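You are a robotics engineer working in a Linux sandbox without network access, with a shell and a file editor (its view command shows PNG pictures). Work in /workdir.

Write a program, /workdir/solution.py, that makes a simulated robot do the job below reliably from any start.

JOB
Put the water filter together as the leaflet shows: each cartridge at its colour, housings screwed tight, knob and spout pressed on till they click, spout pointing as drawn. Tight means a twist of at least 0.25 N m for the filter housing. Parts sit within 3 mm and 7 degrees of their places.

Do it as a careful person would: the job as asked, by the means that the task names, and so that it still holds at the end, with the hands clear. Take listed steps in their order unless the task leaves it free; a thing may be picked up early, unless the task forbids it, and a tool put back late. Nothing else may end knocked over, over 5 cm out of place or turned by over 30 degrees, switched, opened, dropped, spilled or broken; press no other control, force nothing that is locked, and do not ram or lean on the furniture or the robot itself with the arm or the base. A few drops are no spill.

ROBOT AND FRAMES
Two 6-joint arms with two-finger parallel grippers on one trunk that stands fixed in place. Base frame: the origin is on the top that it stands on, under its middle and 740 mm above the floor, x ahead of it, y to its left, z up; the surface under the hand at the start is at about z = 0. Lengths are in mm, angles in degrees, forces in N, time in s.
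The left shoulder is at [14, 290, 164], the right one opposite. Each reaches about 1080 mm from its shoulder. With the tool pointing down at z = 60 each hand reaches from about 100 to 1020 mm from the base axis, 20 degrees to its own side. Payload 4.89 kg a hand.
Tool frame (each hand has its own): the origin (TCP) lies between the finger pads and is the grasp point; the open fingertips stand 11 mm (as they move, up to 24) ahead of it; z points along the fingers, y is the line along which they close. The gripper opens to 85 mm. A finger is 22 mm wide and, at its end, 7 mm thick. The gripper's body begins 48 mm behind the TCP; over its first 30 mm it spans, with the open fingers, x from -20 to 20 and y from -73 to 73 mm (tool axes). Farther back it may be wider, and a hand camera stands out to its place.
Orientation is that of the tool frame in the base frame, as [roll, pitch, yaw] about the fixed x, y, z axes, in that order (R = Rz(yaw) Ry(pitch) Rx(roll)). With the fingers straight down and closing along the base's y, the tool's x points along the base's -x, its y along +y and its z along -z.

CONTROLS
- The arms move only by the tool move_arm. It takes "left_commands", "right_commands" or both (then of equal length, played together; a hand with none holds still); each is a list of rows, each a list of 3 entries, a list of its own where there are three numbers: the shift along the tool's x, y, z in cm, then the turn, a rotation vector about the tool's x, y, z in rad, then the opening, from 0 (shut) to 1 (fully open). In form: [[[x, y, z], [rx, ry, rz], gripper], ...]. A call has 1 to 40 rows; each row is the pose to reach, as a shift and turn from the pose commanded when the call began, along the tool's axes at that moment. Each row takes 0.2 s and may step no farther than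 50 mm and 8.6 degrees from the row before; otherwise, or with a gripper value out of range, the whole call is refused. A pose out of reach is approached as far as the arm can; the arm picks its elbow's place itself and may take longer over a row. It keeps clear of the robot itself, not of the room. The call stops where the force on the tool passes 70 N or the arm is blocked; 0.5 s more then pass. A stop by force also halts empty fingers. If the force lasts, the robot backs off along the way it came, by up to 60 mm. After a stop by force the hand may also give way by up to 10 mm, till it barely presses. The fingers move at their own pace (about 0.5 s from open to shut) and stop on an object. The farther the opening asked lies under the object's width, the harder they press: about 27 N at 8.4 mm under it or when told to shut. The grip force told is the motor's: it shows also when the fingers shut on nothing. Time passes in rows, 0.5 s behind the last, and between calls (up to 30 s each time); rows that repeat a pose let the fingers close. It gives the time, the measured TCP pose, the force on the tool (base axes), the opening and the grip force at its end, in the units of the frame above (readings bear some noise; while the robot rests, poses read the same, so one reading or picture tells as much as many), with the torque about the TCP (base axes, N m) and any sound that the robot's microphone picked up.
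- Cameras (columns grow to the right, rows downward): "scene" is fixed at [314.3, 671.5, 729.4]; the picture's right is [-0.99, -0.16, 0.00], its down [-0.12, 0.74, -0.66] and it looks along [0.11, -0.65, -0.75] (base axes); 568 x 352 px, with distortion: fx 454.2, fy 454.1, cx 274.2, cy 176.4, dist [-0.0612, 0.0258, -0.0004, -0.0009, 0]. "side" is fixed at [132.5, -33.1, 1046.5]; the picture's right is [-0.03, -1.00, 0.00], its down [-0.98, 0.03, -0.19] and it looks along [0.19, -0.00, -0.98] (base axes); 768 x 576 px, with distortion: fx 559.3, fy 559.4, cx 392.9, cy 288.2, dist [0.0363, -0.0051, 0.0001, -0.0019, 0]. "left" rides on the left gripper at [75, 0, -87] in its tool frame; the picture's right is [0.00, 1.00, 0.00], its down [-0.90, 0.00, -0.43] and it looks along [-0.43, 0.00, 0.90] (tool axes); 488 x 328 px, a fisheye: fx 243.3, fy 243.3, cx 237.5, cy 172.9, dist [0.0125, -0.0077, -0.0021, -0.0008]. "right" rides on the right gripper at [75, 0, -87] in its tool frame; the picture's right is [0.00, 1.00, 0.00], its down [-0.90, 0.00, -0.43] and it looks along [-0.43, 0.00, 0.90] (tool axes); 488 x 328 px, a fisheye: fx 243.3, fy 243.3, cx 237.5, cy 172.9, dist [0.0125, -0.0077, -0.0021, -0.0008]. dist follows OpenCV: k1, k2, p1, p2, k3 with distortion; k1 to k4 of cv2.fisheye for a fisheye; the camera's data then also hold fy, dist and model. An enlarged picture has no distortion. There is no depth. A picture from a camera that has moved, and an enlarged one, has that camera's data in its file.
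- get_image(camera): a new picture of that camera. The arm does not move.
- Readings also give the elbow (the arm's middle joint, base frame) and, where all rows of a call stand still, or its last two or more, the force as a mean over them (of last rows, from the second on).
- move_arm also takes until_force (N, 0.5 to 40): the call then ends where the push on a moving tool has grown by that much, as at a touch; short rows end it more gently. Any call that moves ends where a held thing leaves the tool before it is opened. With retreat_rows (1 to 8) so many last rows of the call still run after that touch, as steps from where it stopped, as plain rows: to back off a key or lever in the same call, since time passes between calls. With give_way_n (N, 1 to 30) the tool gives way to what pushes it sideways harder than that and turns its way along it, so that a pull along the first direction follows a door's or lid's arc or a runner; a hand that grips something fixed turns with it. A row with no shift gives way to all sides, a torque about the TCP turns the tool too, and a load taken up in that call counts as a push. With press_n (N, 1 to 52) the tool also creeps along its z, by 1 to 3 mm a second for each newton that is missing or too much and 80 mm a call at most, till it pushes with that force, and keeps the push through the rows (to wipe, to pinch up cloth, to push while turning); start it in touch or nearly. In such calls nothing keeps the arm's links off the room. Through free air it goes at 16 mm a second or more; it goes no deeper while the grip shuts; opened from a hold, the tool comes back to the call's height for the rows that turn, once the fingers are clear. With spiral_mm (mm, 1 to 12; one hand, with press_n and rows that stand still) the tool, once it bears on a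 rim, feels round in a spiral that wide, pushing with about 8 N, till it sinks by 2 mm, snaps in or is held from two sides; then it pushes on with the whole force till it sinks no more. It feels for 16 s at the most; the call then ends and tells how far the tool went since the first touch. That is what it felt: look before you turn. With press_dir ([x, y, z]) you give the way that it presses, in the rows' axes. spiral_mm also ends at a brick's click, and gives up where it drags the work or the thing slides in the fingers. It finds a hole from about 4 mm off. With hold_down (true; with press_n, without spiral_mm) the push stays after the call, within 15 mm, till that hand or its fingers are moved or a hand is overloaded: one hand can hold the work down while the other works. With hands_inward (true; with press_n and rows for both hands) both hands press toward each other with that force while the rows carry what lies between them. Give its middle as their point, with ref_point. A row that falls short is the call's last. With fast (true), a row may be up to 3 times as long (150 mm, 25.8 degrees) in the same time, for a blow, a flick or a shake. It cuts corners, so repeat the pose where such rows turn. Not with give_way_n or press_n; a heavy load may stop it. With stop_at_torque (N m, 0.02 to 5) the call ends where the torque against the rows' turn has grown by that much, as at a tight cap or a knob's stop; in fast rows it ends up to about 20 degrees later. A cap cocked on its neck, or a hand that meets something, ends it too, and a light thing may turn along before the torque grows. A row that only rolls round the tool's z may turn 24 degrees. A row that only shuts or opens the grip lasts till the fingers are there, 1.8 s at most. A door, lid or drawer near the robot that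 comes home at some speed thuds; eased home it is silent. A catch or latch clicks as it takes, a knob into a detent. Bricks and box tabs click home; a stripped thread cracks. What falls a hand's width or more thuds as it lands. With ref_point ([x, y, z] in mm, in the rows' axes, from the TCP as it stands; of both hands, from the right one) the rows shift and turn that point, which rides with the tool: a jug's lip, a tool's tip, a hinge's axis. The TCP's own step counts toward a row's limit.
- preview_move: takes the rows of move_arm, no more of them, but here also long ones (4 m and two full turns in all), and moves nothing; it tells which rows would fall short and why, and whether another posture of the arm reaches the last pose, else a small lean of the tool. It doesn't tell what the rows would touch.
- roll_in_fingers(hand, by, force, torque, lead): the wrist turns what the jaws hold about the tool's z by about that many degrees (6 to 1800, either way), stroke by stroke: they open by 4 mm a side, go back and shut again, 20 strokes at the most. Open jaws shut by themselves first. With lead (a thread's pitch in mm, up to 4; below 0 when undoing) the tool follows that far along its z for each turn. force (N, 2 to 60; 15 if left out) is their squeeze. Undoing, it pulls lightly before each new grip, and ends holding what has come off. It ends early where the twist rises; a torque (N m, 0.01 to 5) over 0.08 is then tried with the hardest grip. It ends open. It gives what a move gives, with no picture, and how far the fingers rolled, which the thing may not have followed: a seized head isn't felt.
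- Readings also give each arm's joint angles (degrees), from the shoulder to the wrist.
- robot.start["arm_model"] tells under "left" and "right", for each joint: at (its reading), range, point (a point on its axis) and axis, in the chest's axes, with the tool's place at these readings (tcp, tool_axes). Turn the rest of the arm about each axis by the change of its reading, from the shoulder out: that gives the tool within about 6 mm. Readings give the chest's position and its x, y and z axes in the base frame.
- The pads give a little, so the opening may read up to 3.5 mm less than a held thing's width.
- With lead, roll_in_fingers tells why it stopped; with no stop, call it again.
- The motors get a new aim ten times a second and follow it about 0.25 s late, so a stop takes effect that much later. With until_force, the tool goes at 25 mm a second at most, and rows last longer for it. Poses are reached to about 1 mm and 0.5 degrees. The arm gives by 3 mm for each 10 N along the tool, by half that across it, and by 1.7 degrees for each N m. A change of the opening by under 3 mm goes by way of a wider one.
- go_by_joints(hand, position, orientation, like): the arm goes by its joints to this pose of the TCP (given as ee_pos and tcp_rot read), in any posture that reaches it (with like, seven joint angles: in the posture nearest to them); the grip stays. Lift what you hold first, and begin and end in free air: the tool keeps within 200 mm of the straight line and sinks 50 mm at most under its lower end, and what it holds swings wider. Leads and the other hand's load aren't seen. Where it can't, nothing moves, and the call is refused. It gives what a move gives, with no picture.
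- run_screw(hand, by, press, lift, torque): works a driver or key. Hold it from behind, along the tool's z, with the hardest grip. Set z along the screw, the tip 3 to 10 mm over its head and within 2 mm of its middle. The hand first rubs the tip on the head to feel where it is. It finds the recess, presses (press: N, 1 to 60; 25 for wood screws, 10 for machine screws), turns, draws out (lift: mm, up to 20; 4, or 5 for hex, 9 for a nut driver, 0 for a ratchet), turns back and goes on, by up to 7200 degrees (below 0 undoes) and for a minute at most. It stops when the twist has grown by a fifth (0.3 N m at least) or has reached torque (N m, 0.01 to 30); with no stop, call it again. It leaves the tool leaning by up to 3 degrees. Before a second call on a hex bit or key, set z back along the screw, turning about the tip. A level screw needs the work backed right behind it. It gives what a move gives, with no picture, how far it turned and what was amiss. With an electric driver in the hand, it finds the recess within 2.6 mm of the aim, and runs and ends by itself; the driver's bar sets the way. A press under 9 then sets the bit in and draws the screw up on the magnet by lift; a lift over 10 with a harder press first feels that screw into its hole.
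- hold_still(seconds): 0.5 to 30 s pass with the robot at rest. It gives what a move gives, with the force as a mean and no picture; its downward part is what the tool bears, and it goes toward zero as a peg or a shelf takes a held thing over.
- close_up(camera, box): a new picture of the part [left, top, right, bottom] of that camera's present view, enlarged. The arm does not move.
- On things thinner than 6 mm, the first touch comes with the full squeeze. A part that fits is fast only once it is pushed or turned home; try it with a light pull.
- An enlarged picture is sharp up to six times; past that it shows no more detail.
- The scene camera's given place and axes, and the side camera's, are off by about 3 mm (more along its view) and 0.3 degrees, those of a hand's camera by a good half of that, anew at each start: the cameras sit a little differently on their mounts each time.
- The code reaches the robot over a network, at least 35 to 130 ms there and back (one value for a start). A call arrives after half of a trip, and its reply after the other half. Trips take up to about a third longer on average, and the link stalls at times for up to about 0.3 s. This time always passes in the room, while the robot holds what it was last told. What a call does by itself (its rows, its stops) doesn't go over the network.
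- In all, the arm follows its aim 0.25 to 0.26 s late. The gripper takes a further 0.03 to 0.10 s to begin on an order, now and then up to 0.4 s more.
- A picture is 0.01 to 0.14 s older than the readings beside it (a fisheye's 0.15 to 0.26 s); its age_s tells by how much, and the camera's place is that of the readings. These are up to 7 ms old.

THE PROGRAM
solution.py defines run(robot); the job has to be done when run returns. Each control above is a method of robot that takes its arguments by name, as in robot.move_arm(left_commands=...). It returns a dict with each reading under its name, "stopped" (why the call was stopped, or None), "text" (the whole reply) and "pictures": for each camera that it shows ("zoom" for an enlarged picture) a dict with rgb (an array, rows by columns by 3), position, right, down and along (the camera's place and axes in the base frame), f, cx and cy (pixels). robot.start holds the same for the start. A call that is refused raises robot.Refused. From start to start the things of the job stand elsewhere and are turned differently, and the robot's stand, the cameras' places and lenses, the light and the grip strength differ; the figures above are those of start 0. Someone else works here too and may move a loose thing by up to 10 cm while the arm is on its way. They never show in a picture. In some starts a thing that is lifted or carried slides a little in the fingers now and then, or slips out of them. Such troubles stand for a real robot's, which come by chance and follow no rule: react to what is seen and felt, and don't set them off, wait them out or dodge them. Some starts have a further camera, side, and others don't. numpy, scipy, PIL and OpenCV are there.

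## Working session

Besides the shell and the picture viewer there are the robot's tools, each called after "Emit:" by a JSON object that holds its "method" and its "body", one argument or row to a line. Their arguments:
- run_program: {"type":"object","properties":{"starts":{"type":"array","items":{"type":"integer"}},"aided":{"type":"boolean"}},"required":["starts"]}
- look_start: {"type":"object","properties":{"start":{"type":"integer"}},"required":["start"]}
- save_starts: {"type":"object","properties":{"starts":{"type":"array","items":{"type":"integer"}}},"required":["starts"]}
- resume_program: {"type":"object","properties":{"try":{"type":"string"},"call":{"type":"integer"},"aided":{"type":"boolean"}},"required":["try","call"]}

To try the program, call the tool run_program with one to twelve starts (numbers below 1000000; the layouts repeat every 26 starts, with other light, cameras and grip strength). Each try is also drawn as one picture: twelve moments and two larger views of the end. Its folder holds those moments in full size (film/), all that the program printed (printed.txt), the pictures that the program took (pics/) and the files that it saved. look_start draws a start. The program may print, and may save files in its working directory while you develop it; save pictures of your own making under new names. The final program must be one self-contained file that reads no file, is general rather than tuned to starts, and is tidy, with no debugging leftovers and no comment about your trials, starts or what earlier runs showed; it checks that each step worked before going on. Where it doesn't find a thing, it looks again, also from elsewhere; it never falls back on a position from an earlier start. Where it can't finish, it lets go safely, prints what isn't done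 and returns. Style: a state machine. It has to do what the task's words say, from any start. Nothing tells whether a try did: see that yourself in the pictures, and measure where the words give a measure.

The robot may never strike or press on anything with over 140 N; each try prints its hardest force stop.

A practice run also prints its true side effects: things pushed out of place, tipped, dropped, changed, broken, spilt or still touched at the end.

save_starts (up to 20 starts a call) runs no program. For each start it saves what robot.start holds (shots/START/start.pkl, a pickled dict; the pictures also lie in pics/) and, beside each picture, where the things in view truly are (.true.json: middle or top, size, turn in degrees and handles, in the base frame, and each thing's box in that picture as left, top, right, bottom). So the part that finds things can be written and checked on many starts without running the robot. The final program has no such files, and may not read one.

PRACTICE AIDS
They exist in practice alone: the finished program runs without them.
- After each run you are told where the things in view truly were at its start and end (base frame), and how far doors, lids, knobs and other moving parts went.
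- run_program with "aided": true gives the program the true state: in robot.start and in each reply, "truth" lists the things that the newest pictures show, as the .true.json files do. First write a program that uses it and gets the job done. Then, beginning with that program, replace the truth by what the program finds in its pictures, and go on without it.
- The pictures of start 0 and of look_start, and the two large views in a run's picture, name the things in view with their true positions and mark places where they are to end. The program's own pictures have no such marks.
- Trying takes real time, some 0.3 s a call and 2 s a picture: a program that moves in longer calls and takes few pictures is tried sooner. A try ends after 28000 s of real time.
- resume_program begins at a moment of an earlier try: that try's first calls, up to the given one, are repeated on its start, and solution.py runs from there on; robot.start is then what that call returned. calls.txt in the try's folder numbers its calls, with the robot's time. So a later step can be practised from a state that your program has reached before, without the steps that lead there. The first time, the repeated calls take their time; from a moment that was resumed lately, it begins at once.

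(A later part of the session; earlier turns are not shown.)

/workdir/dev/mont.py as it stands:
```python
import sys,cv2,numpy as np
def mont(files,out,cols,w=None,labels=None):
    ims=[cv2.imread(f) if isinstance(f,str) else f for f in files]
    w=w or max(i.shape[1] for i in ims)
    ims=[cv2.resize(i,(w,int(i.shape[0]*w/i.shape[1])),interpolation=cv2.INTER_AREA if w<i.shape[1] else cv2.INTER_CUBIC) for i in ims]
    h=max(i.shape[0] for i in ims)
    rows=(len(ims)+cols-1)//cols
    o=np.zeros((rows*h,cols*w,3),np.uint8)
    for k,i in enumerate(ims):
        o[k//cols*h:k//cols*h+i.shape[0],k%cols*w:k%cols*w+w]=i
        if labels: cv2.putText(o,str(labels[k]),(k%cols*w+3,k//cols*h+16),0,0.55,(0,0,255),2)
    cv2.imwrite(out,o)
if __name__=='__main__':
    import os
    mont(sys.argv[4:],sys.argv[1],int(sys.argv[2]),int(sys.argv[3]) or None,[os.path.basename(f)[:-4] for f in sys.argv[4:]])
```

View /workdir/pics/m1.png

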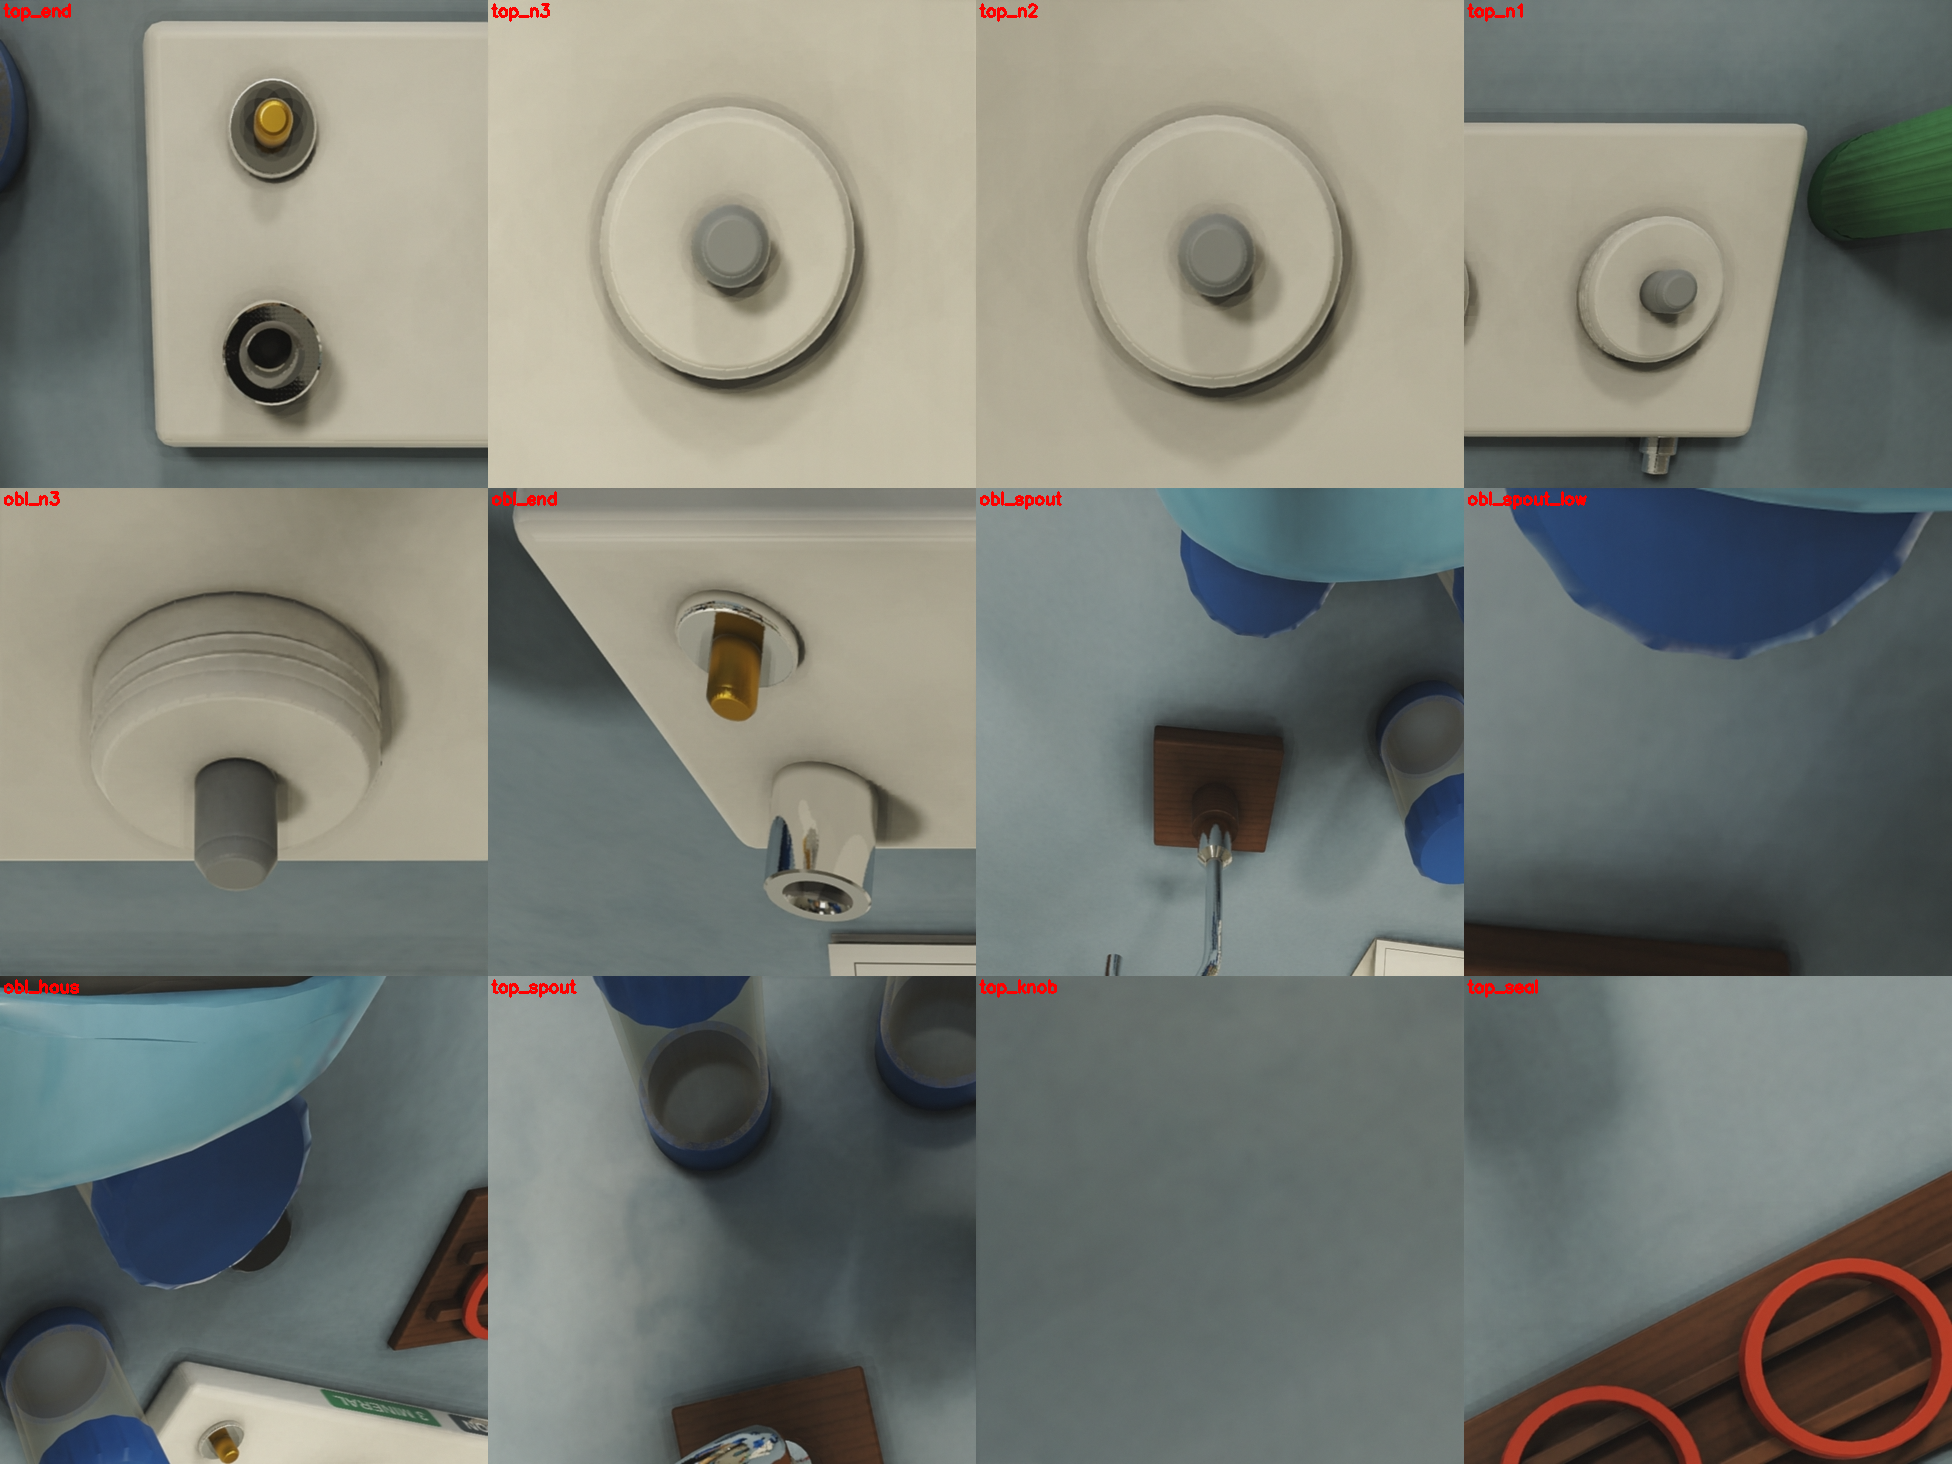

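```bash
cd /workdir && cat > dev/geo.py <<'E'
import numpy as np,pickle,cv2
np.set_printoptions(precision=2,suppress=True)
def load(f): return pickle.load(open(f+'.pkl','rb'))
def ax(p): return np.array([p['right'],p['down'],p['along']]).T
def ray(p,u,v):
    d=ax(p)@np.array([(u-p['cx'])/p['f'],(v-p['cy'])/p['f'],1]); return np.array(p['position']),d/np.linalg.norm(d)
def atz(p,u,v,z):
    o,d=ray(p,u,v); return o+d*(z-o[2])/d[2]
def atx(p,u,v,x):
    o,d=ray(p,u,v); return o+d*(x-o[0])/d[0]
def tri(*obs):
    A=np.zeros((3,3));b=np.zeros(3)
    for p,u,v in obs:
        o,d=ray(p,u,v); M=np.eye(3)-np.outer(d,d); A+=M;b+=M@o
    X=np.linalg.solve(A,b)
    return X,[round(float(np.linalg.norm(np.cross(X-ray(*o)[0],ray(*o)[1]))),2) for o in obs]
def proj(p,P):
    c=(np.atleast_2d(P)-p['position'])@ax(p); return np.c_[p['cx']+p['f']*c[:,0]/c[:,2],p['cy']+p['f']*c[:,1]/c[:,2]]
E
python3 - <<'E'
import sys; sys.path.insert(0,'dev')
from geo import *
D='runs/004_start0/'
te,t3,t2,t1,o3,oe=[load(D+n) for n in 'top_end top_n3 top_n2 top_n1 obl_n3 obl_end'.split()]
n3=tri((t3,731-488,246),(o3,236,872-488));print('nipple3 top',n3); z=n3[0][2]
print('n2',atz(t2,1217-976,254,z),'n1',atz(t1,1676-1464,291,z))
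st=tri((te,273,117),(oe,732-488,707-488));print('stem',st)
so=tri((te,272,353),(oe,818-488,896-488));print('sock',so)
print('corner far',tri((te,160,441),(oe,745-488,845-488)),'near',tri((te,147,24),(oe,516-488,525-488)))
x=n3[0][0]
print('nipple dia',atx(o3,195,800-488,x),atx(o3,277,800-488,x))
print('neck dia',atx(o3,91,745-488,x),atx(o3,383,745-488,x), atx(o3,93,675-488,x),atx(o3,379,675-488,x))
print('neck front bottom',atx(o3,236,592-488,x-22.5),'top',atx(o3,236,698-488,x-20.5),'nipple foot',atx(o3,236,758-488,x-6))
zz=so[0][2]
print('sock OD',atz(te,224,353,zz),atz(te,321,353,zz),'ID',atz(te,240,353,zz),atz(te,302,353,zz),atz(te,248,348,zz-3),atz(te,292,348,zz-3))
zz=st[0][2]
print('stem',atz(te,254,122,zz-3),atz(te,293,122,zz-3),'disc',atz(te,229,128,32),atz(te,317,128,32))
print('corners',atz(t1,1806-1464,124,30),atz(t1,1750-1464,436,30),atz(te,143,22,30),atz(te,156,446,30))
ts=load(D+'top_seal'); print('seal',[atz(ts,u-1464,v-976,22) for u,v in((1746,1357),(1761,1357),(1856,1259),(1856,1272),(1854,1444),(1854,1457))])
E
```

```text
nipple3 top (array([405.24, -21.93,  61.85]), [0.14, 0.14])
n2 [405.15  63.02  61.85] n1 [405.36 146.87  61.85]
stem (array([ 376.98, -109.77,   47.01]), [0.51, 0.51])
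sock (array([ 428.79, -109.83,   57.96]), [0.35, 0.35])
corner far (array([ 455.54, -140.33,   28.38]), [0.39, 0.39]) near (array([ 354.24, -139.93,   28.13]), [0.67, 0.67])
nipple dia [405.24 -28.18  49.39] [405.24 -15.38  49.41]
neck dia [405.24 -44.62  39.66] [405.24   1.39  39.71] [405.24 -44.56  27.04] [405.24   1.04  27.09]
neck front bottom [382.74 -21.64  30.46] top [384.74 -21.67  46.44] nipple foot [399.24 -21.75  46.14]
sock OD [ 428.67 -121.66   57.96] [428.64 -98.4   57.96] ID [ 428.67 -117.82   57.96] [ 428.64 -102.96   57.96] [ 427.75 -115.9    54.96] [ 427.73 -105.22   54.96]
stem [ 377.36 -114.59   44.01] [ 377.34 -105.45   44.01] disc [ 376.91 -120.68   32.  ] [376.88 -98.89  32.  ]
corners [354.18 194.61  30.  ] [456.61 196.33  30.  ] [ 353.93 -141.29   30.  ] [ 456.5  -141.69   30.  ]
seal [array([252.14,  34.03,  22.  ]), array([252.74,  37.96,  22.  ]), array([229.45,  66.29,  22.  ]), array([233.05,  65.8 ,  22.  ]), array([280.37,  58.81,  22.  ]), array([283.94,  58.33,  22.  ])]
```

```bash
cd /workdir && python3 - <<'E'
import pickle,json,glob,os,numpy as np
for s in sorted(int(x) for x in os.listdir('shots')):
    d=pickle.load(open(f'shots/{s}/start.pkl','rb'))
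    th={}
    for f in glob.glob(f'shots/{s}/pics/*.true.json'):
        for t in json.load(open(f))['things']:
            th[(t['name'],tuple(t['centre']))]=t
    m=d['arm_model']; bl=np.array(m['left']['point'][0][:2]); br=np.array(m['right']['point'][0][:2])
    def g(n): return [np.array(k[1][:2]) for k in sorted(th) if n in k[0]]
    def f(n,b): return ' '.join('%d'%np.linalg.norm(p-b) for p in g(n))
    L=d['pictures']['left'];R=d['pictures']['right']
    print(s,bl,br,'cartL',f('cartridge',bl),'sealL',f('filter seal',bl),'housR',f('housing',br),'knob',g('knob')[0],'sp',f('filter spout',br),'f',L['f'],R['f'],L['rgb'].shape[:2],L['model'][:4],'side' in d['pictures'])
E
```

```text
0 [ 60. 420.] [  60. -420.] cartL 526 358 305 sealL 332 406 480 housR 270 222 376 knob [ 292. -147.] sp 394 f 243.3 243.3 (328, 488) fish True
1 [ 60. 420.] [  60. -420.] cartL 328 370 417 sealL 412 361 320 housR 247 342 278 knob [166. -60.] sp 442 f 243.3 243.3 (328, 488) fish True
2 [ 60. 420.] [  60. -420.] cartL 524 237 379 sealL 367 326 298 housR 361 351 415 knob [306. -11.] sp 528 f 243.3 243.3 (328, 488) fish True
3 [ 60. 420.] [  60. -420.] cartL 415 303 416 sealL 398 333 274 housR 298 240 358 knob [116. -45.] sp 438 f 243.3 243.3 (328, 488) fish True
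4 [ 60. 420.] [  60. -420.] cartL 447 380 395 sealL 335 282 240 housR 363 373 474 knob [265.  10.] sp 605 f 243.3 243.3 (328, 488) fish True
5 [ 60. 420.] [  60. -420.] cartL 353 177 316 sealL 233 304 376 housR 272 267 357 knob [163. -45.] sp 424 f 243.3 243.3 (328, 488) fish True
6 [ 60. 420.] [  60. -420.] cartL 291 131 157 sealL 226 299 374 housR 264 201 310 knob [170. -21.] sp 387 f 243.3 243.3 (328, 488) fish True
7 [ 60. 420.] [  60. -420.] cartL 439 237 299 sealL 245 297 358 housR 463 364 505 knob [269.  51.] sp 522 f 243.3 243.3 (328, 488) fish True
8 [ 60. 420.] [  60. -420.] cartL 510 254 420 sealL 400 345 299 housR 362 452 392 knob [230. -39.] sp 557 f 243.3 243.3 (328, 488) fish True
9 [ 60. 420.] [  60. -420.] cartL 336 247 419 sealL 396 333 275 housR 293 267 397 knob [89. 48.] sp 443 f 243.3 243.3 (328, 488) fish True
10 [ 60. 420.] [  60. -420.] cartL 523 298 381 sealL 383 456 531 housR 236 373 366 knob [ 276. -211.] sp 466 f 243.3 243.3 (328, 488) fish True
11 [ 60. 420.] [  60. -420.] cartL 433 223 209 sealL 435 369 308 housR 366 312 445 knob [256. -55.] sp 559 f 243.3 243.3 (328, 488) fish True
12 [ 60. 420.] [  60. -420.] cartL 342 231 382 sealL 450 385 323 housR 270 322 266 knob [188.  -5.] sp 566 f 243.3 243.3 (328, 488) fish True
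13 [ 60. 420.] [  60. -420.] cartL 475 241 397 sealL 250 324 398 housR 283 302 415 knob [244. -55.] sp 487 f 243.3 243.3 (328, 488) fish True
14 [ 60. 420.] [  60. -420.] cartL 373 248 438 sealL 344 411 480 housR 229 259 333 knob [114. -23.] sp 444 f 243.3 243.3 (328, 488) fish True
15 [ 60. 420.] [  60. -420.] cartL 347 164 261 sealL 425 354 286 housR 256 298 411 knob [ 221. -133.] sp 494 f 243.3 243.3 (328, 488) fish True
16 [ 60. 420.] [  60. -420.] cartL 271 196 273 sealL 218 292 368 housR 259 189 305 knob [197. -57.] sp 475 f 243.3 243.3 (328, 488) fish True
17 [ 60. 420.] [  60. -420.] cartL 388 214 287 sealL 313 387 461 housR 246 272 416 knob [ 197. -118.] sp 519 f 243.3 243.3 (328, 488) fish True
18 [ 60. 420.] [  60. -420.] cartL 388 143 240 sealL 301 372 446 housR 264 348 307 knob [74. 24.] sp 413 f 243.3 243.3 (328, 488) fish True
19 [ 60. 420.] [  60. -420.] cartL 530 271 247 sealL 332 400 471 housR 366 271 370 knob [123. 137.] sp 413 f 243.3 243.3 (328, 488) fish True
20 [ 60. 420.] [  60. -420.] cartL 372 254 299 sealL 332 286 255 housR 333 433 504 knob [293.  67.] sp 613 f 243.3 243.3 (328, 488) fish True
21 [ 60. 420.] [  60. -420.] cartL 371 327 172 sealL 342 275 215 housR 262 288 363 knob [78. 59.] sp 464 f 243.3 243.3 (328, 488) fish True
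22 [ 60. 420.] [  60. -420.] cartL 373 258 513 sealL 343 300 272 housR 249 439 390 knob [320.  28.] sp 443 f 243.3 243.3 (328, 488) fish True
23 [ 60. 420.] [  60. -420.] cartL 408 327 243 sealL 366 312 268 housR 217 317 411 knob [136. -30.] sp 517 f 243.3 243.3 (328, 488) fish True
24 [ 60. 420.] [  60. -420.] cartL 337 149 346 sealL 264 214 181 housR 344 442 409 knob [208. 116.] sp 559 f 243.3 243.3 (328, 488) fish True
25 [ 60. 420.] [  60. -420.] cartL 397 160 265 sealL 140 211 284 housR 515 305 439 knob [127.   0.] sp 306 f 243.3 243.3 (328, 488) fish True
26 [ 60. 420.] [  60. -420.] cartL 526 358 305 sealL 332 406 480 housR 270 222 376 knob [ 292. -147.] sp 394 f 243.3 243.3 (328, 488) fish True
27 [ 60. 420.] [  60. -420.] cartL 328 369 417 sealL 412 361 319 housR 247 343 278 knob [166. -60.] sp 442 f 243.3 243.3 (328, 488) fish True
52 [ 60. 420.] [  60. -420.] cartL 525 357 305 sealL 331 406 479 housR 270 222 376 knob [ 292. -147.] sp 394 f 243.3 243.3 (328, 488) fish True
```

```bash
cd /workdir && cat > dev/lib1.py <<'E'
import numpy as np, cv2, time, pickle
from scipy.spatial.transform import Rotation as Rot
np.set_printoptions(precision=2,suppress=True)
def rpy(a): return Rot.from_euler('xyz',a,degrees=True).as_matrix()
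DOWN=rpy([180,0,180])
def Rz(a): return Rot.from_euler('z',a,degrees=True).as_matrix()
def Ry(a): return Rot.from_euler('y',a,degrees=True).as_matrix()
def Rx(a): return Rot.from_euler('x',a,degrees=True).as_matrix()
STD=('time_s','left_','right_','chest ','left joints','right joints')
def extra(rep): return ' | '.join(l for l in rep['text'].split('\n') if not l.startswith(STD))
class Arm:
    def __init__(s,robot,side):
        s.r=robot; s.side=side; s.sync(robot.start); s.g=min(1,robot.start[side+'_finger_gap']/85)
    def sync(s,rep):
        s.last=rep; s.p=np.array(rep[s.side+'_ee_pos'],float); s.R=rpy(rep[s.side+'_tcp_rot'])
    def show(s,tag,rep):
        k=s.side
        print(tag,'got',rep[k+'_ee_pos'],rep[k+'_tcp_rot'],'F',rep[k+'_ft_force'],'M',rep[k+'_moment'],'gap',rep[k+'_finger_gap'],rep[k+'_gripper_force'],'t',rep['time_s'],rep['stopped'] or '',extra(rep))
    def rows(s,p,R,g,step=40,rstep=8,n=None):
        d=s.R.T@(np.array(p,float)-s.p); rv=Rot.from_matrix(s.R.T@R).as_rotvec()
        n=n or max(1,int(np.ceil(np.linalg.norm(d)/step)),int(np.ceil(np.degrees(np.linalg.norm(rv))/rstep)))
        return [[(d*k/n/10).tolist(),(rv*k/n).tolist(),float(g)] for k in range(1,n+1)]
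    def go(s,p=None,R=None,g=None,step=40,rstep=8,hold=0,n=None,quiet=False,**kw):
        p=s.p if p is None else np.array(p,float); R=s.R if R is None else R; g=s.g if g is None else g
        rows=s.rows(p,R,g,step,rstep,n); rows+= [rows[-1]]*hold
        rep=s.r.move_arm(**{s.side+'_commands':rows},**kw)
        s.g=g; s.sync(rep)
        if not quiet: s.show(f'{s.side[0]} {np.round(p,1)} {kw or ""}',rep)
        return rep
    def fine(s,p,R,tol=0.3,n=4,**kw):
        for i in range(n):
            s.go(p,R,quiet=True,**kw)
            if np.linalg.norm(s.p-p)<tol: break
        s.show(f'{s.side[0]} fine{i+1} {np.round(p,1)}',s.last)
    def call(s,name,**kw):
        rep=getattr(s.r,name)(**kw); s.sync(rep); s.show(f'{name} {kw}',rep); return rep
def save(pic,name):
    cv2.imwrite(name+'.png',pic['rgb'][:,:,::-1]); pickle.dump(pic,open(name+'.pkl','wb'))
CAMP=np.array([75,0,-87.]); 
CAMR=np.array([[0,1,0],[-0.9022,0,-0.4313],[-0.4313,0,0.9022]]).T
KF=dict(f=243.3,fy=243.3,cx=237.5,cy=172.9,dist=[0.0125,-0.0077,-0.0021,-0.0008])
def fish(pc,k=KF):
    r=np.hypot(pc[0],pc[1]); th=np.arctan2(r,pc[2]); d=k['dist']
    td=th*(1+d[0]*th**2+d[1]*th**4+d[2]*th**6+d[3]*th**8)
    return np.array([k['cx']+k['f']*td*pc[0]/max(r,1e-9),k['cy']+k['fy']*td*pc[1]/max(r,1e-9)])
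def zoom(arm,P,size,name):
    pc=CAMR.T@(arm.R.T@(np.array(P)-arm.p)-CAMP)
    u=fish(pc); h=max(243*size/2/np.linalg.norm(pc),20)
    H,W=328,488
    box=[int(max(0,u[0]-h)),int(max(0,u[1]-h)),int(min(W,u[0]+h)),int(min(H,u[1]+h))]
    r=arm.r.close_up(camera=arm.side,box=box)
    save(r['pictures']['zoom'],name); return r['pictures']['zoom']
def snap(arm,name):
    p=arm.r.get_image(camera=arm.side)['pictures'][arm.side]; save(p,name); return p
def view(arm,P,dist,elev,az=0,off=0):
    e=np.radians(elev); d=Rz(az)@np.array([np.cos(e),0,-np.sin(e)])
    R=Rz(az)@Ry(elev-off-64.45)@DOWN
    c=np.array(P)-dist*d
    arm.go(c-R@CAMP,R,hold=3)
def truth(rep,name): return [(t['centre'],t['yaw'],t['tilt']) for t in rep.get('truth',[]) if name in t['name']]
E
cat dev/lib1.py > solution.py; cat >> solution.py <<'E'
def run(robot):
    L=Arm(robot,'left'); R=Arm(robot,'right')
    L.go([500,280,330],DOWN)
    P=np.array([520,270,130.])
    for i in range(5): L.go(P,DOWN)
    for d in ([1,0,0],[1,0,0],[-1,0,0],[-1,0,0],[0,1,0],[0,-1,0],[0,0,-1],[0,0,0],[0,0,0]):
        L.go(L.p+d,L.R)
    for g in (1,56/85,26/85,0):
        L.fine(np.array([520,270,40.]),DOWN,g=g,hold=3)
        L.go([520,270,5],DOWN,until_force=3,step=2)
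    L.go([520,270,200],DOWN,g=1)
    for P in ([260,380,200],[220,380,200],[200,380,75],[139,315,75],[100,0,150],[60,0,30],[0,0,300],[1100,0,100],[150,-300,100]):
        r=robot.preview_move(left_commands=L.rows(P,DOWN,1,step=20)[-40:]); print(P,r['text'],[k for k in r if k not in('text',)])
    save(robot.get_image(camera='side')['pictures']['side'],'side')
    L.go([330,150,250],Rz(180-20)@DOWN,rstep=8)
    snap(L,'back')
    L.go([330,150,250],Rz(180-0)@Ry(-35)@DOWN,rstep=8)
    snap(L,'back2')
E
```

```text
(no output)
```

Emit:
{"method": "run_program", "body": {
  "starts": [0]
}}

```text
start 0: the program ran to its end; ended at 56 s after 50 calls; force stops 0; side effects: none; picture: runs/005_start0/film.png
truly, at the start (base frame, mm): filter seal middle [230.0, 134.0, 20.0], turned 110.0 degrees; sediment cartridge middle [355.0, 342.0, 45.0], turned 109.0 degrees; filter seal middle [256.0, 64.0, 20.0], turned 110.0 degrees; carbon cartridge middle [513.0, 152.0, 45.0], turned 80.0 degrees; filter seal middle [281.0, -7.0, 20.0], turned 110.0 degrees; mineral cartridge middle [368.0, 237.0, 45.0], turned -97.0 degrees; filter housing middle [257.0, -235.0, 59.0], turned 13.0 degrees; filter housing middle [266.0, -335.0, 59.0], turned -7.0 degrees; filter housing middle [368.0, -203.0, 59.0], turned -31.0 degrees; filter spout middle [448.0, -347.0, 101.0], turned -60.0 degrees; filter tap knob middle [292.0, -147.0, 12.0], turned -73.0 degrees; water filter leaflet middle [661.0, 55.0, 133.0], turned -91.0 degrees; spout holder middle [433.0, -322.0, 23.0], turned -85.0 degrees; water filter base middle [413.0, 30.0, 32.0], turned -90.0 degrees; tall plate hoop middle [506.0, -580.0, 64.0], turned -90.0 degrees; tall plate hoop middle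 [464.0, -580.0, 64.0], turned -90.0 degrees
truly, at the end (base frame, mm): filter seal middle [230.0, 134.0, 20.0], turned 110.0 degrees; sediment cartridge middle [355.0, 342.0, 45.0], turned 109.0 degrees; filter seal middle [256.0, 64.0, 20.0], turned 110.0 degrees; carbon cartridge middle [513.0, 152.0, 45.0], turned 80.0 degrees; filter seal middle [281.0, -7.0, 20.0], turned 110.0 degrees; mineral cartridge middle [368.0, 237.0, 45.0], turned -97.0 degrees; filter housing middle [257.0, -235.0, 59.0], turned 13.0 degrees; filter housing middle [266.0, -335.0, 59.0], turned -7.0 degrees; filter housing middle [368.0, -203.0, 59.0], turned -31.0 degrees; filter spout middle [448.0, -347.0, 101.0], turned -60.0 degrees; filter tap knob middle [292.0, -147.0, 12.0], turned -73.0 degrees; water filter base middle [413.0, 30.0, 32.0], turned -90.0 degrees; seal board middle [256.0, 64.0, 9.0], turned -70.0 degrees; spout holder middle [433.0, -322.0, 23.0], turned -85.0 degrees; water filter leaflet middle [661.0, 55.0, 133.0], turned -91.0 degrees; tall plate hoop middle [506.0, -580.0, 64.0], turned -90.0 degrees
l turned by [0.0, 15.0, 0.0] degrees about the base axes) ['stopped', 'left hand would fall short', 'pictures']
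[200, 380, 75] left hand would fall short: row 16, 17, 18, 19 (row 16: the arm would meet the robot's body; short by 17.0 mm and 0.0 degrees; no clear posture reaches the last pose from here; it does with the tool turned by [0.0, 30.0, 0.0] degrees about the base axes) ['stopped', 'left hand would fall short', 'pictures']
[139, 315, 75] left hand would fall short: row 16, 17, 18, 19, 20, 21 (row 16: the arm would meet the robot's body; short by 15.0 mm and 0.0 degrees; no clear posture reaches the last pose from here) ['stopped', 'left hand would fall short', 'pictures']
[100, 0, 150] every row is in reach ['stopped', 'every row is in reach', 'pictures']
[60, 0, 30] left hand would fall short: row 26, 27, 28 (row 26: the arm would meet the robot's body; short by 9.0 mm and 0.0 degrees; no clear posture reaches the last pose from here; it does with the tool turned by [-30.0, 0.0, 0.0] degrees about the base axes) ['stopped', 'left hand would fall short', 'pictures']
[0, 0, 300] left hand would fall short: row 28, 29, 30 (row 28: the arm would meet the robot's body; short by 11.0 mm and 0.0 degrees; no clear posture reaches the last pose from here; it does with the tool turned by [-30.0, 0.0, 0.0] degrees about the base axes) ['stopped', 'left hand would fall short', 'pictures']
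[1100, 0, 100] left hand would fall short: row 22, 23, 24, 25, 26, 27, 28, 29, 30, 31, 32, 33 (row 22: joint 3 at its end (1 is at the shoulder); short by 10.0 mm and 0.0 degrees; no clear posture reaches the last pose from here) ['stopped', 'left hand would fall short', 'pictures']
[150, -300, 100] left hand would fall short: row 30, 31, 32, 33, 34, 35 (row 30: the arm would meet the other arm; short by 3.0 mm and 0.0 degrees; no clear posture reaches the last pose from here) ['stopped', 'left hand would fall short', 'pictures']
l [330. 150. 250.]  got [338.2, 157.5, 247.8] [-179.6, -0.2, -27.7] F [-0.4, 1.1, 0.1] M [0.0, 0.0, 0.03] gap 85.1 0.0 t 54.9  left hand out of reach, approached as far as the arm can: row 20 (row 20: joint 6 at its end (1 is at the shoulder); short by 12.0 mm and 8.0 degrees)
l [330. 150. 250.]  got [338.3, 157.5, 247.7] [179.7, 0.7, -27.2] F [0.6, 0.5, 0.5] M [-0.02, 0.02, -0.01] gap 85.1 0.1 t 55.8  left hand out of reach, approached as far as the arm can: row 1 (row 1: joint 6 at its end (1 is at the shoulder); short by 2.0 mm and 7.0 degrees)
```

```bash
cd /workdir && head -26 runs/005_start0/printed.txt | cut -c1-260; python3 - <<'E'
import cv2,numpy as np
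import sys; sys.path.insert(0,'dev')
from mont import mont
ims=[]
for s,c,b in ((19,'scene',(0,0,400,352)),(3,'scene',(50,0,450,352)),(21,'side',None),(18,'scene',(0,0,400,352)),(25,'scene',(0,0,400,352)),(21,'scene',(0,0,400,352))):
    i=cv2.imread(f'shots/{s}/pics/000_{c}.png')
    if b: i=i[b[1]:b[3],b[0]:b[2]]
    ims.append(i)
mont(ims,'pics/m1.png',3,600)
E
```

```text
l [500. 280. 330.]  got [502.0, 277.9, 328.2] [-179.7, 0.1, -180.0] F [0.8, 0.2, 0.2] M [-0.01, -0.01, 0.03] gap 85.1 0.0 t 1.8  
l [520. 270. 130.]  got [515.8, 274.7, 132.1] [-180.0, -0.1, -180.0] F [0.7, 0.3, 0.5] M [-0.02, 0.03, 0.0] gap 85.1 0.1 t 3.4  
l [520. 270. 130.]  got [521.2, 269.8, 129.1] [-180.0, 0.0, -180.0] F [-0.6, -0.5, 1.1] M [0.0, -0.03, 0.03] gap 85.1 0.0 t 4.1  
l [520. 270. 130.]  got [520.7, 270.0, 129.6] [-180.0, 0.0, -180.0] F [0.2, -0.6, -0.3] M [-0.01, 0.02, 0.01] gap 85.1 0.0 t 4.9  
l [520. 270. 130.]  got [519.7, 269.6, 129.7] [-180.0, 0.0, -180.0] F [0.2, 0.0, -0.2] M [0.0, -0.01, 0.01] gap 85.1 0.1 t 5.7  
l [520. 270. 130.]  got [519.9, 269.6, 130.7] [-180.0, 0.0, -180.0] F [0.3, 0.7, -0.2] M [0.03, 0.01, 0.03] gap 85.1 0.2 t 6.4  
l [520.9 269.6 130.7]  got [520.8, 269.7, 130.6] [-180.0, 0.0, -180.0] F [-0.6, 0.6, 0.1] M [0.01, 0.0, 0.02] gap 85.1 0.0 t 7.2  
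l [521.8 269.7 130.6]  got [521.9, 270.0, 130.6] [-180.0, 0.0, -180.0] F [-0.4, 0.3, 1.1] M [-0.01, -0.03, -0.03] gap 85.1 0.0 t 8.0  
l [520.9 270.  130.6]  got [520.7, 269.8, 130.8] [-180.0, 0.0, -180.0] F [0.3, -0.1, 0.6] M [0.02, 0.0, 0.01] gap 85.1 0.1 t 8.7  
l [519.7 269.8 130.8]  got [520.9, 268.6, 130.7] [-180.0, 0.0, -180.0] F [-0.7, -0.4, -0.5] M [0.05, 0.0, 0.01] gap 85.1 0.1 t 9.5  
l [520.9 269.6 130.7]  got [520.8, 270.4, 131.0] [-180.0, 0.0, -180.0] F [0.1, -0.1, 0.1] M [0.04, -0.03, -0.01] gap 85.1 0.1 t 10.3  
l [520.8 269.4 131. ]  got [519.6, 268.9, 130.9] [-180.0, 0.0, -180.0] F [0.5, 0.4, 0.7] M [-0.03, -0.01, 0.03] gap 85.1 0.1 t 11.1  
l [519.6 268.9 129.9]  got [519.3, 268.5, 130.2] [-180.0, 0.0, -180.0] F [-0.2, 0.6, -0.4] M [0.0, -0.02, 0.02] gap 85.1 0.0 t 11.8  
l [519.3 268.5 130.2]  got [519.3, 268.6, 130.4] [-180.0, 0.0, -180.0] F [0.0, 0.1, 0.0] M [0.0, 0.04, -0.01] gap 85.1 0.1 t 12.6  
l [519.3 268.6 130.4]  got [519.3, 268.6, 130.4] [-180.0, 0.0, -180.0] F [-0.1, 0.7, -0.3] M [0.03, 0.02, -0.05] gap 85.1 0.0 t 13.4  
l fine4 [520. 270.  40.] got [520.1, 271.1, 39.4] [-180.0, 0.0, -180.0] F [-1.0, -0.5, 0.6] M [-0.01, -0.02, 0.02] gap 85.1 0.0 t 19.2  
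l [520. 270.   5.] {'until_force': 3} got [519.7, 269.5, 10.7] [-180.0, 0.0, -180.0] F [0.7, -0.3, 0.3] M [-0.01, -0.02, 0.05] gap 85.1 0.6 t 23.3 stopped in row 18 (left hand): the force on the tool changed by as much as was asked; the commanded pose now lies
l fine4 [520. 270.  40.] got [520.0, 270.4, 39.7] [-179.8, 0.0, -180.0] F [-0.6, -0.7, -0.2] M [0.02, 0.0, -0.02] gap 56.2 0.1 t 28.7  
l [520. 270.   5.] {'until_force': 3} got [519.8, 270.3, 19.8] [-179.9, 0.0, -180.0] F [0.1, -0.2, 0.5] M [0.01, 0.02, 0.04] gap 56.2 0.0 t 31.7 stopped in row 12 (left hand): the force on the tool changed by as much as was asked; the commanded pose now lies o
l fine4 [520. 270.  40.] got [519.8, 269.5, 40.6] [-179.8, 0.1, 180.0] F [-0.1, -0.7, -0.1] M [0.01, 0.01, 0.06] gap 26.4 0.1 t 37.2  
l [520. 270.   5.] {'until_force': 3} got [519.6, 269.0, 24.0] [179.7, 0.0, 180.0] F [-0.2, 0.5, 0.6] M [-0.02, 0.04, -0.04] gap 26.4 0.0 t 39.9 stopped in row 11 (left hand): the force on the tool changed by as much as was asked; the commanded pose now lies o
l fine4 [520. 270.  40.] got [519.4, 269.2, 40.7] [179.7, 0.0, -180.0] F [0.0, -1.2, 0.7] M [0.03, -0.03, -0.02] gap 0.0 21.8 t 45.4  
l [520. 270.   5.] {'until_force': 3} got [520.9, 269.8, 23.8] [-179.8, 0.0, -180.0] F [0.1, 1.0, 0.5] M [0.01, 0.01, 0.01] gap 0.0 21.9 t 48.2 stopped in row 11 (left hand): the force on the tool changed by as much as was asked; the commanded pose now lies on
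l [520. 270. 200.]  got [521.2, 268.6, 198.4] [-179.9, -0.3, -180.0] F [0.5, -0.1, -0.7] M [-0.02, 0.03, 0.03] gap 85.1 0.0 t 49.7  
[260, 380, 200] every row is in reach ['stopped', 'every row is in reach', 'pictures']
[220, 380, 200] left hand would fall short: row 17 (row 17: the arm would meet the robot's body; short by 15.0 mm and 0.0 degrees; no clear posture reaches the last pose from here; it does with the tool turned by [0.0, 15.0, 0.0] degrees about the base axes) [
```

View /workdir/pics/m1.png

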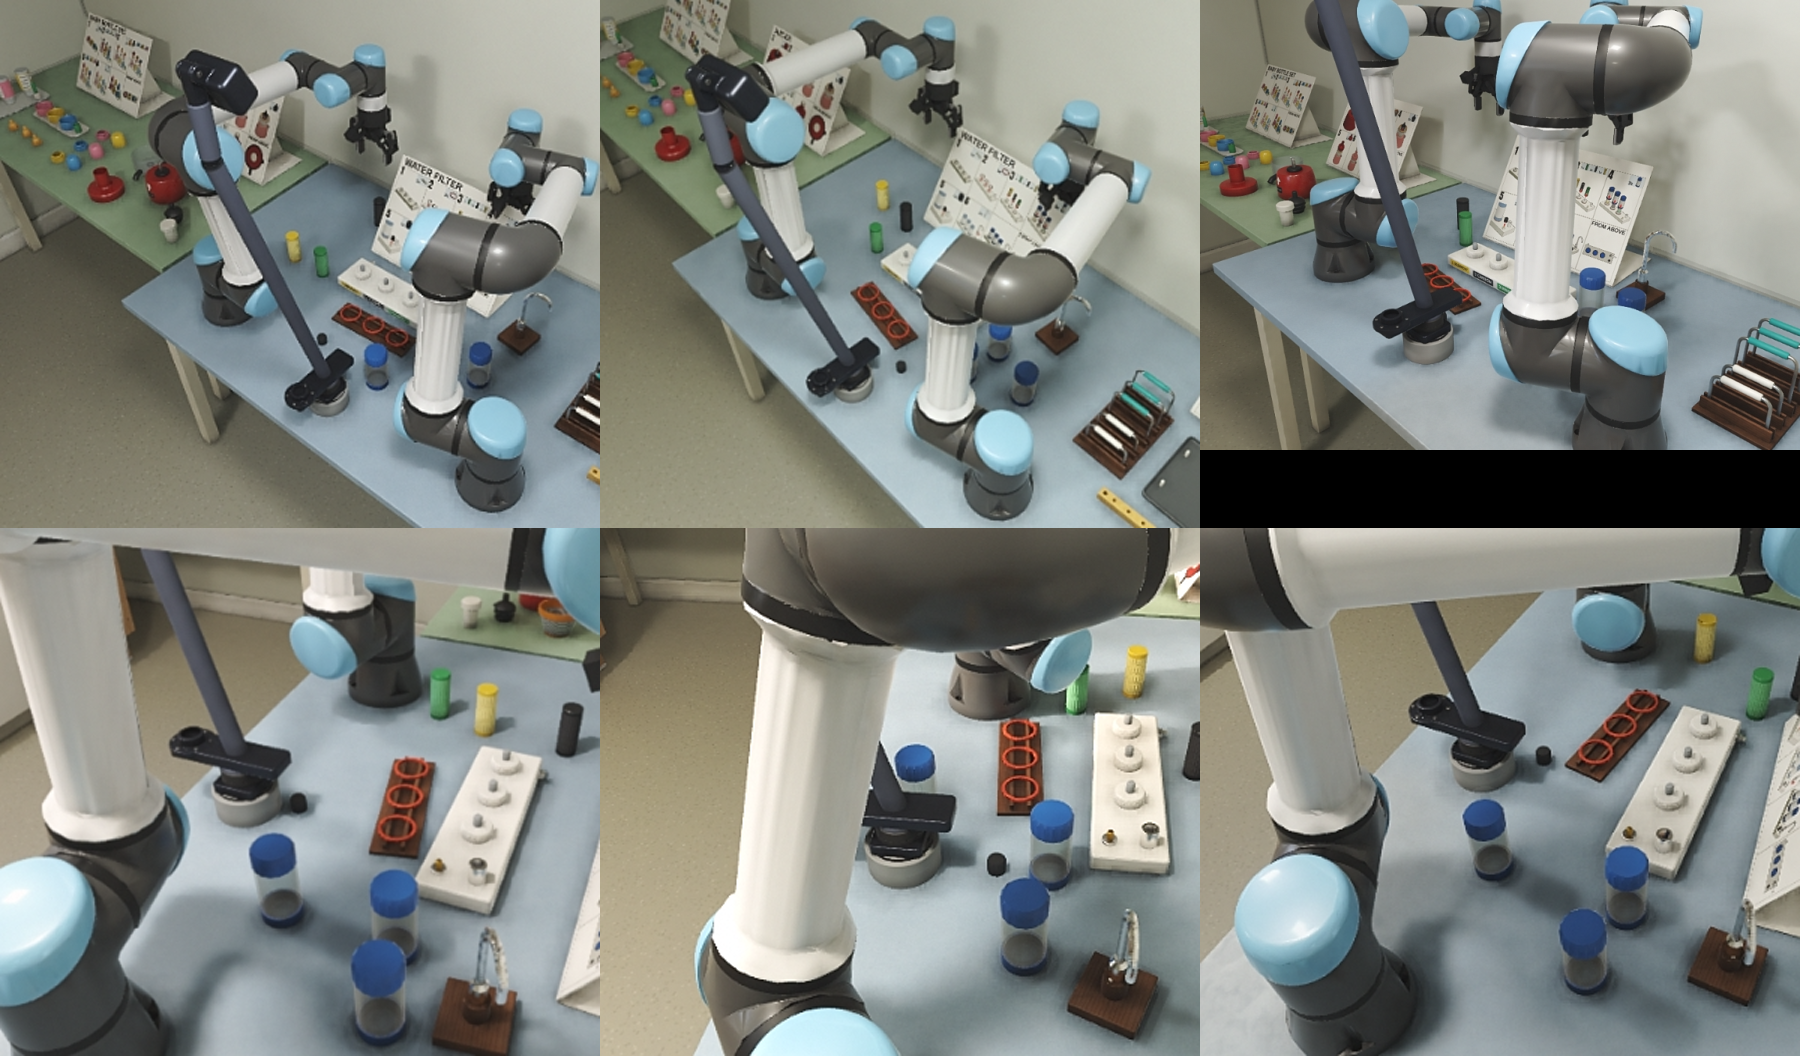

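```bash
cd /workdir && cat dev/lib1.py > solution.py; cat >> solution.py <<'E'
def run(robot):
    L=Arm(robot,'left'); R=Arm(robot,'right')
    necks=[(405,150),(405,65),(405,-20)]
    seals=[(230,134),(256,64),(281,-7)]
    L.go([400,100,300],DOWN)
    G=Rz(-70)@DOWN
    for k,(s,n) in enumerate(zip(seals,necks)):
        L.go([*s,120],G,g=70/85)
        L.fine(np.array([*s,60.]),G,tol=0.7,n=3)
        if k==0: snap(L,'seal_pre')
        L.fine(np.array([*s,36.]),G,tol=0.7,n=3,step=10)
        L.go(g=48/85,hold=3)
        L.go([*s,110],G,step=20)
        if k==0: snap(L,'seal_held')
        L.go([*n,110],G)
        L.fine(np.array([*n,68.]),G,tol=0.6,n=4)
        if k==0: snap(L,'seal_over')
        L.go([n[0]+k*1.5,n[1],44],G,until_force=4,step=3)
        L.go(g=68/85,hold=2)
        L.go([*n,130],G,step=20)
        print(truth(robot.get_image(camera='left'),'seal'))
    carts=[(355,342),(513,152),(368,237)]
    for k,(s,n) in enumerate(zip(carts,necks)):
        G=Rz([0,0,0][k])@DOWN
        L.go([*L.p[:2],200])
        L.go([*s,200],G,g=60/85)
        L.fine(np.array([*s,125.]),G,tol=0.7,n=3)
        if k==0: snap(L,'cart_pre')
        L.fine(np.array([*s,85.]),G,tol=0.7,n=3,step=10)
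        L.go(g=0,hold=3)
        L.go([*s,240],G,step=30)
        if k==0: snap(L,'cart_held')
        G=Rz(-90)@DOWN
        L.go([*n,240],G)
        L.fine(np.array([*n,155.]),G,tol=0.6,n=4)
        if k==0: snap(L,'cart_over')
        L.go([n[0]+k*1.0,n[1],125],G,until_force=5,step=3)
        L.go(press_n=15,hold=8)
        L.go(g=55/85,hold=2)
        L.go([*n,210],G,step=20)
        print(truth(robot.get_image(camera='left'),'cartridge'))
    L.go([400,350,300],DOWN)
E
```

```text
(no output)
```

Emit:
{"method": "run_program", "body": {
  "starts": [0],
  "aided": true
}}

```text
start 0: the program ran to its end; ended at 139 s after 112 calls; force stops 0; side effects: none; picture: runs/006_start0/film.png
truly, at the start (base frame, mm): filter seal middle [230.0, 134.0, 20.0], turned 110.0 degrees; sediment cartridge middle [355.0, 342.0, 45.0], turned 109.0 degrees; filter seal middle [256.0, 64.0, 20.0], turned 110.0 degrees; carbon cartridge middle [513.0, 152.0, 45.0], turned 80.0 degrees; filter seal middle [281.0, -7.0, 20.0], turned 110.0 degrees; mineral cartridge middle [368.0, 237.0, 45.0], turned -97.0 degrees; filter housing middle [257.0, -235.0, 59.0], turned 13.0 degrees; filter housing middle [266.0, -335.0, 59.0], turned -7.0 degrees; filter housing middle [368.0, -203.0, 59.0], turned -31.0 degrees; filter spout middle [448.0, -347.0, 101.0], turned -60.0 degrees; filter tap knob middle [292.0, -147.0, 12.0], turned -73.0 degrees; water filter leaflet middle [661.0, 55.0, 133.0], turned -91.0 degrees; spout holder middle [433.0, -322.0, 23.0], turned -85.0 degrees; water filter base middle [413.0, 30.0, 32.0], turned -90.0 degrees; tall plate hoop middle [506.0, -580.0, 64.0], turned -90.0 degrees; tall plate hoop middle [464.0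, -580.0, 64.0], turned -90.0 degrees
truly, at the end (base frame, mm): filter seal middle [405.0, 150.0, 33.0], turned 115.0 degrees; sediment cartridge middle [406.0, 150.0, 92.0], turned 19.0 degrees; filter seal middle [406.0, 65.0, 33.0], turned 110.0 degrees; carbon cartridge middle [405.0, 64.0, 92.0], turned -11.0 degrees; filter seal middle [405.0, -20.0, 33.0], turned 110.0 degrees; mineral cartridge middle [376.0, 297.0, 18.0], turned 170.0 degrees; filter housing middle [257.0, -235.0, 59.0], turned 13.0 degrees; filter housing middle [266.0, -335.0, 59.0], turned -7.0 degrees; filter housing middle [368.0, -203.0, 59.0], turned -31.0 degrees; filter spout middle [448.0, -347.0, 101.0], turned -60.0 degrees; filter tap knob middle [292.0, -147.0, 12.0], turned -73.0 degrees; spout holder middle [433.0, -322.0, 23.0], turned -85.0 degrees; tall plate hoop middle [506.0, -580.0, 64.0], turned -90.0 degrees; tall plate hoop middle [464.0, -580.0, 64.0], turned -90.0 degrees; tall plate hoop middle [422.0, -580.0, 64.0], turned -90.0 degrees; water filter base middle [413.0, 30.0, 32.0], turned -90.0 degrees
 15.8] M [0.19, 0.22, -0.08] gap 34.8 26.6 t 106.8  
l [405.8  63.8 136.1]  got [405.8, 63.8, 136.2] [-179.8, -0.3, 90.0] F [-0.1, 0.2, 0.3] M [0.01, -0.02, 0.01] gap 54.9 0.0 t 108.8  
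l [405.  65. 210.]  got [403.8, 65.5, 204.7] [-179.9, 0.2, 90.0] F [-0.7, -0.5, 1.0] M [0.03, -0.03, 0.0] gap 54.9 0.0 t 110.1  
[([406.0, 150.0, 92.0], 19.0, 0), ([405.0, 64.0, 92.0], -11.0, 0), ([368.0, 237.0, 45.0], -97.0, 0)]
l [403.8  65.5 200. ]  got [404.3, 64.9, 199.9] [-179.8, 0.2, 90.0] F [-0.4, -0.4, 0.4] M [-0.02, -0.01, -0.02] gap 54.9 0.0 t 111.0  
l [368. 237. 200.]  got [368.8, 236.6, 198.3] [-179.8, 0.4, 180.0] F [0.5, 0.8, 1.1] M [0.0, 0.01, 0.01] gap 60.1 0.1 t 113.9  
l fine1 [368. 237. 125.] got [367.9, 237.3, 125.1] [179.7, -0.2, -179.8] F [-0.4, -0.1, -0.4] M [-0.04, -0.03, -0.01] gap 60.1 0.0 t 114.9  
l fine2 [368. 237.  85.] got [368.0, 236.6, 85.2] [-179.8, -0.1, 179.7] F [-0.5, 0.4, -0.3] M [-0.01, 0.02, 0.03] gap 60.1 0.0 t 117.2  
l [368.  236.6  85.2]  got [368.1, 236.7, 85.6] [-179.8, -0.1, 179.7] F [0.4, -0.5, 1.4] M [0.02, 0.01, -0.01] gap 35.1 26.3 t 118.8  
l [368. 237. 240.]  got [368.1, 238.0, 238.8] [179.8, 0.2, -179.7] F [-0.4, -0.2, -0.4] M [-0.01, -0.04, 0.04] gap 0.0 21.8 t 120.5  heard: thud
l [405. -20. 240.]  got [368.0, 238.0, 238.5] [179.9, 0.1, -179.9] F [-0.6, 0.5, -0.8] M [0.0, -0.02, -0.01] gap 0.0 21.6 t 121.3 stopped in row 2 (left hand): the held thing left the tool; the commanded pose is now the measured one stopped in row 2 (left hand): the held thing left the tool; the commanded pose is now the measured one
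l fine4 [405. -20. 155.] got [405.5, -21.3, 155.4] [-180.0, -0.1, 90.0] F [-0.9, -0.1, 0.0] M [-0.04, 0.02, 0.01] gap 0.0 21.3 t 126.7  
l [407. -20. 125.] {'until_force': 5} got [404.1, -20.0, 123.0] [-180.0, -0.1, 90.0] F [0.2, 0.4, -0.3] M [0.0, 0.0, -0.02] gap 0.0 21.7 t 129.5  
l [404.1 -20.  123. ] {'press_n': 15} got [404.0, -20.0, 87.0] [179.9, -0.1, 90.0] F [-3.0, 3.4, 15.2] M [0.1, 0.09, -0.03] gap 0.0 17.1 t 131.8  
l [404. -20.  87.]  got [403.9, -19.9, 86.9] [-180.0, -0.1, 90.0] F [-0.3, 0.5, -0.7] M [0.02, -0.02, -0.03] gap 54.8 0.0 t 134.0  
l [405. -20. 210.]  got [406.5, -19.1, 205.6] [-180.0, -0.1, 90.0] F [0.0, 0.3, 0.4] M [0.01, 0.0, -0.01] gap 54.8 0.0 t 136.0  
[([406.0, 150.0, 92.0], 19.0, 0), ([405.0, 64.0, 92.0], -11.0, 0), ([376.0, 297.0, 18.0], 170.0, 90)]
l [400. 350. 300.]  got [400.7, 347.0, 298.8] [-179.8, -0.1, -179.9] F [0.4, 0.0, -0.2] M [0.02, -0.02, 0.01] gap 54.8 0.1 t 139.2
```

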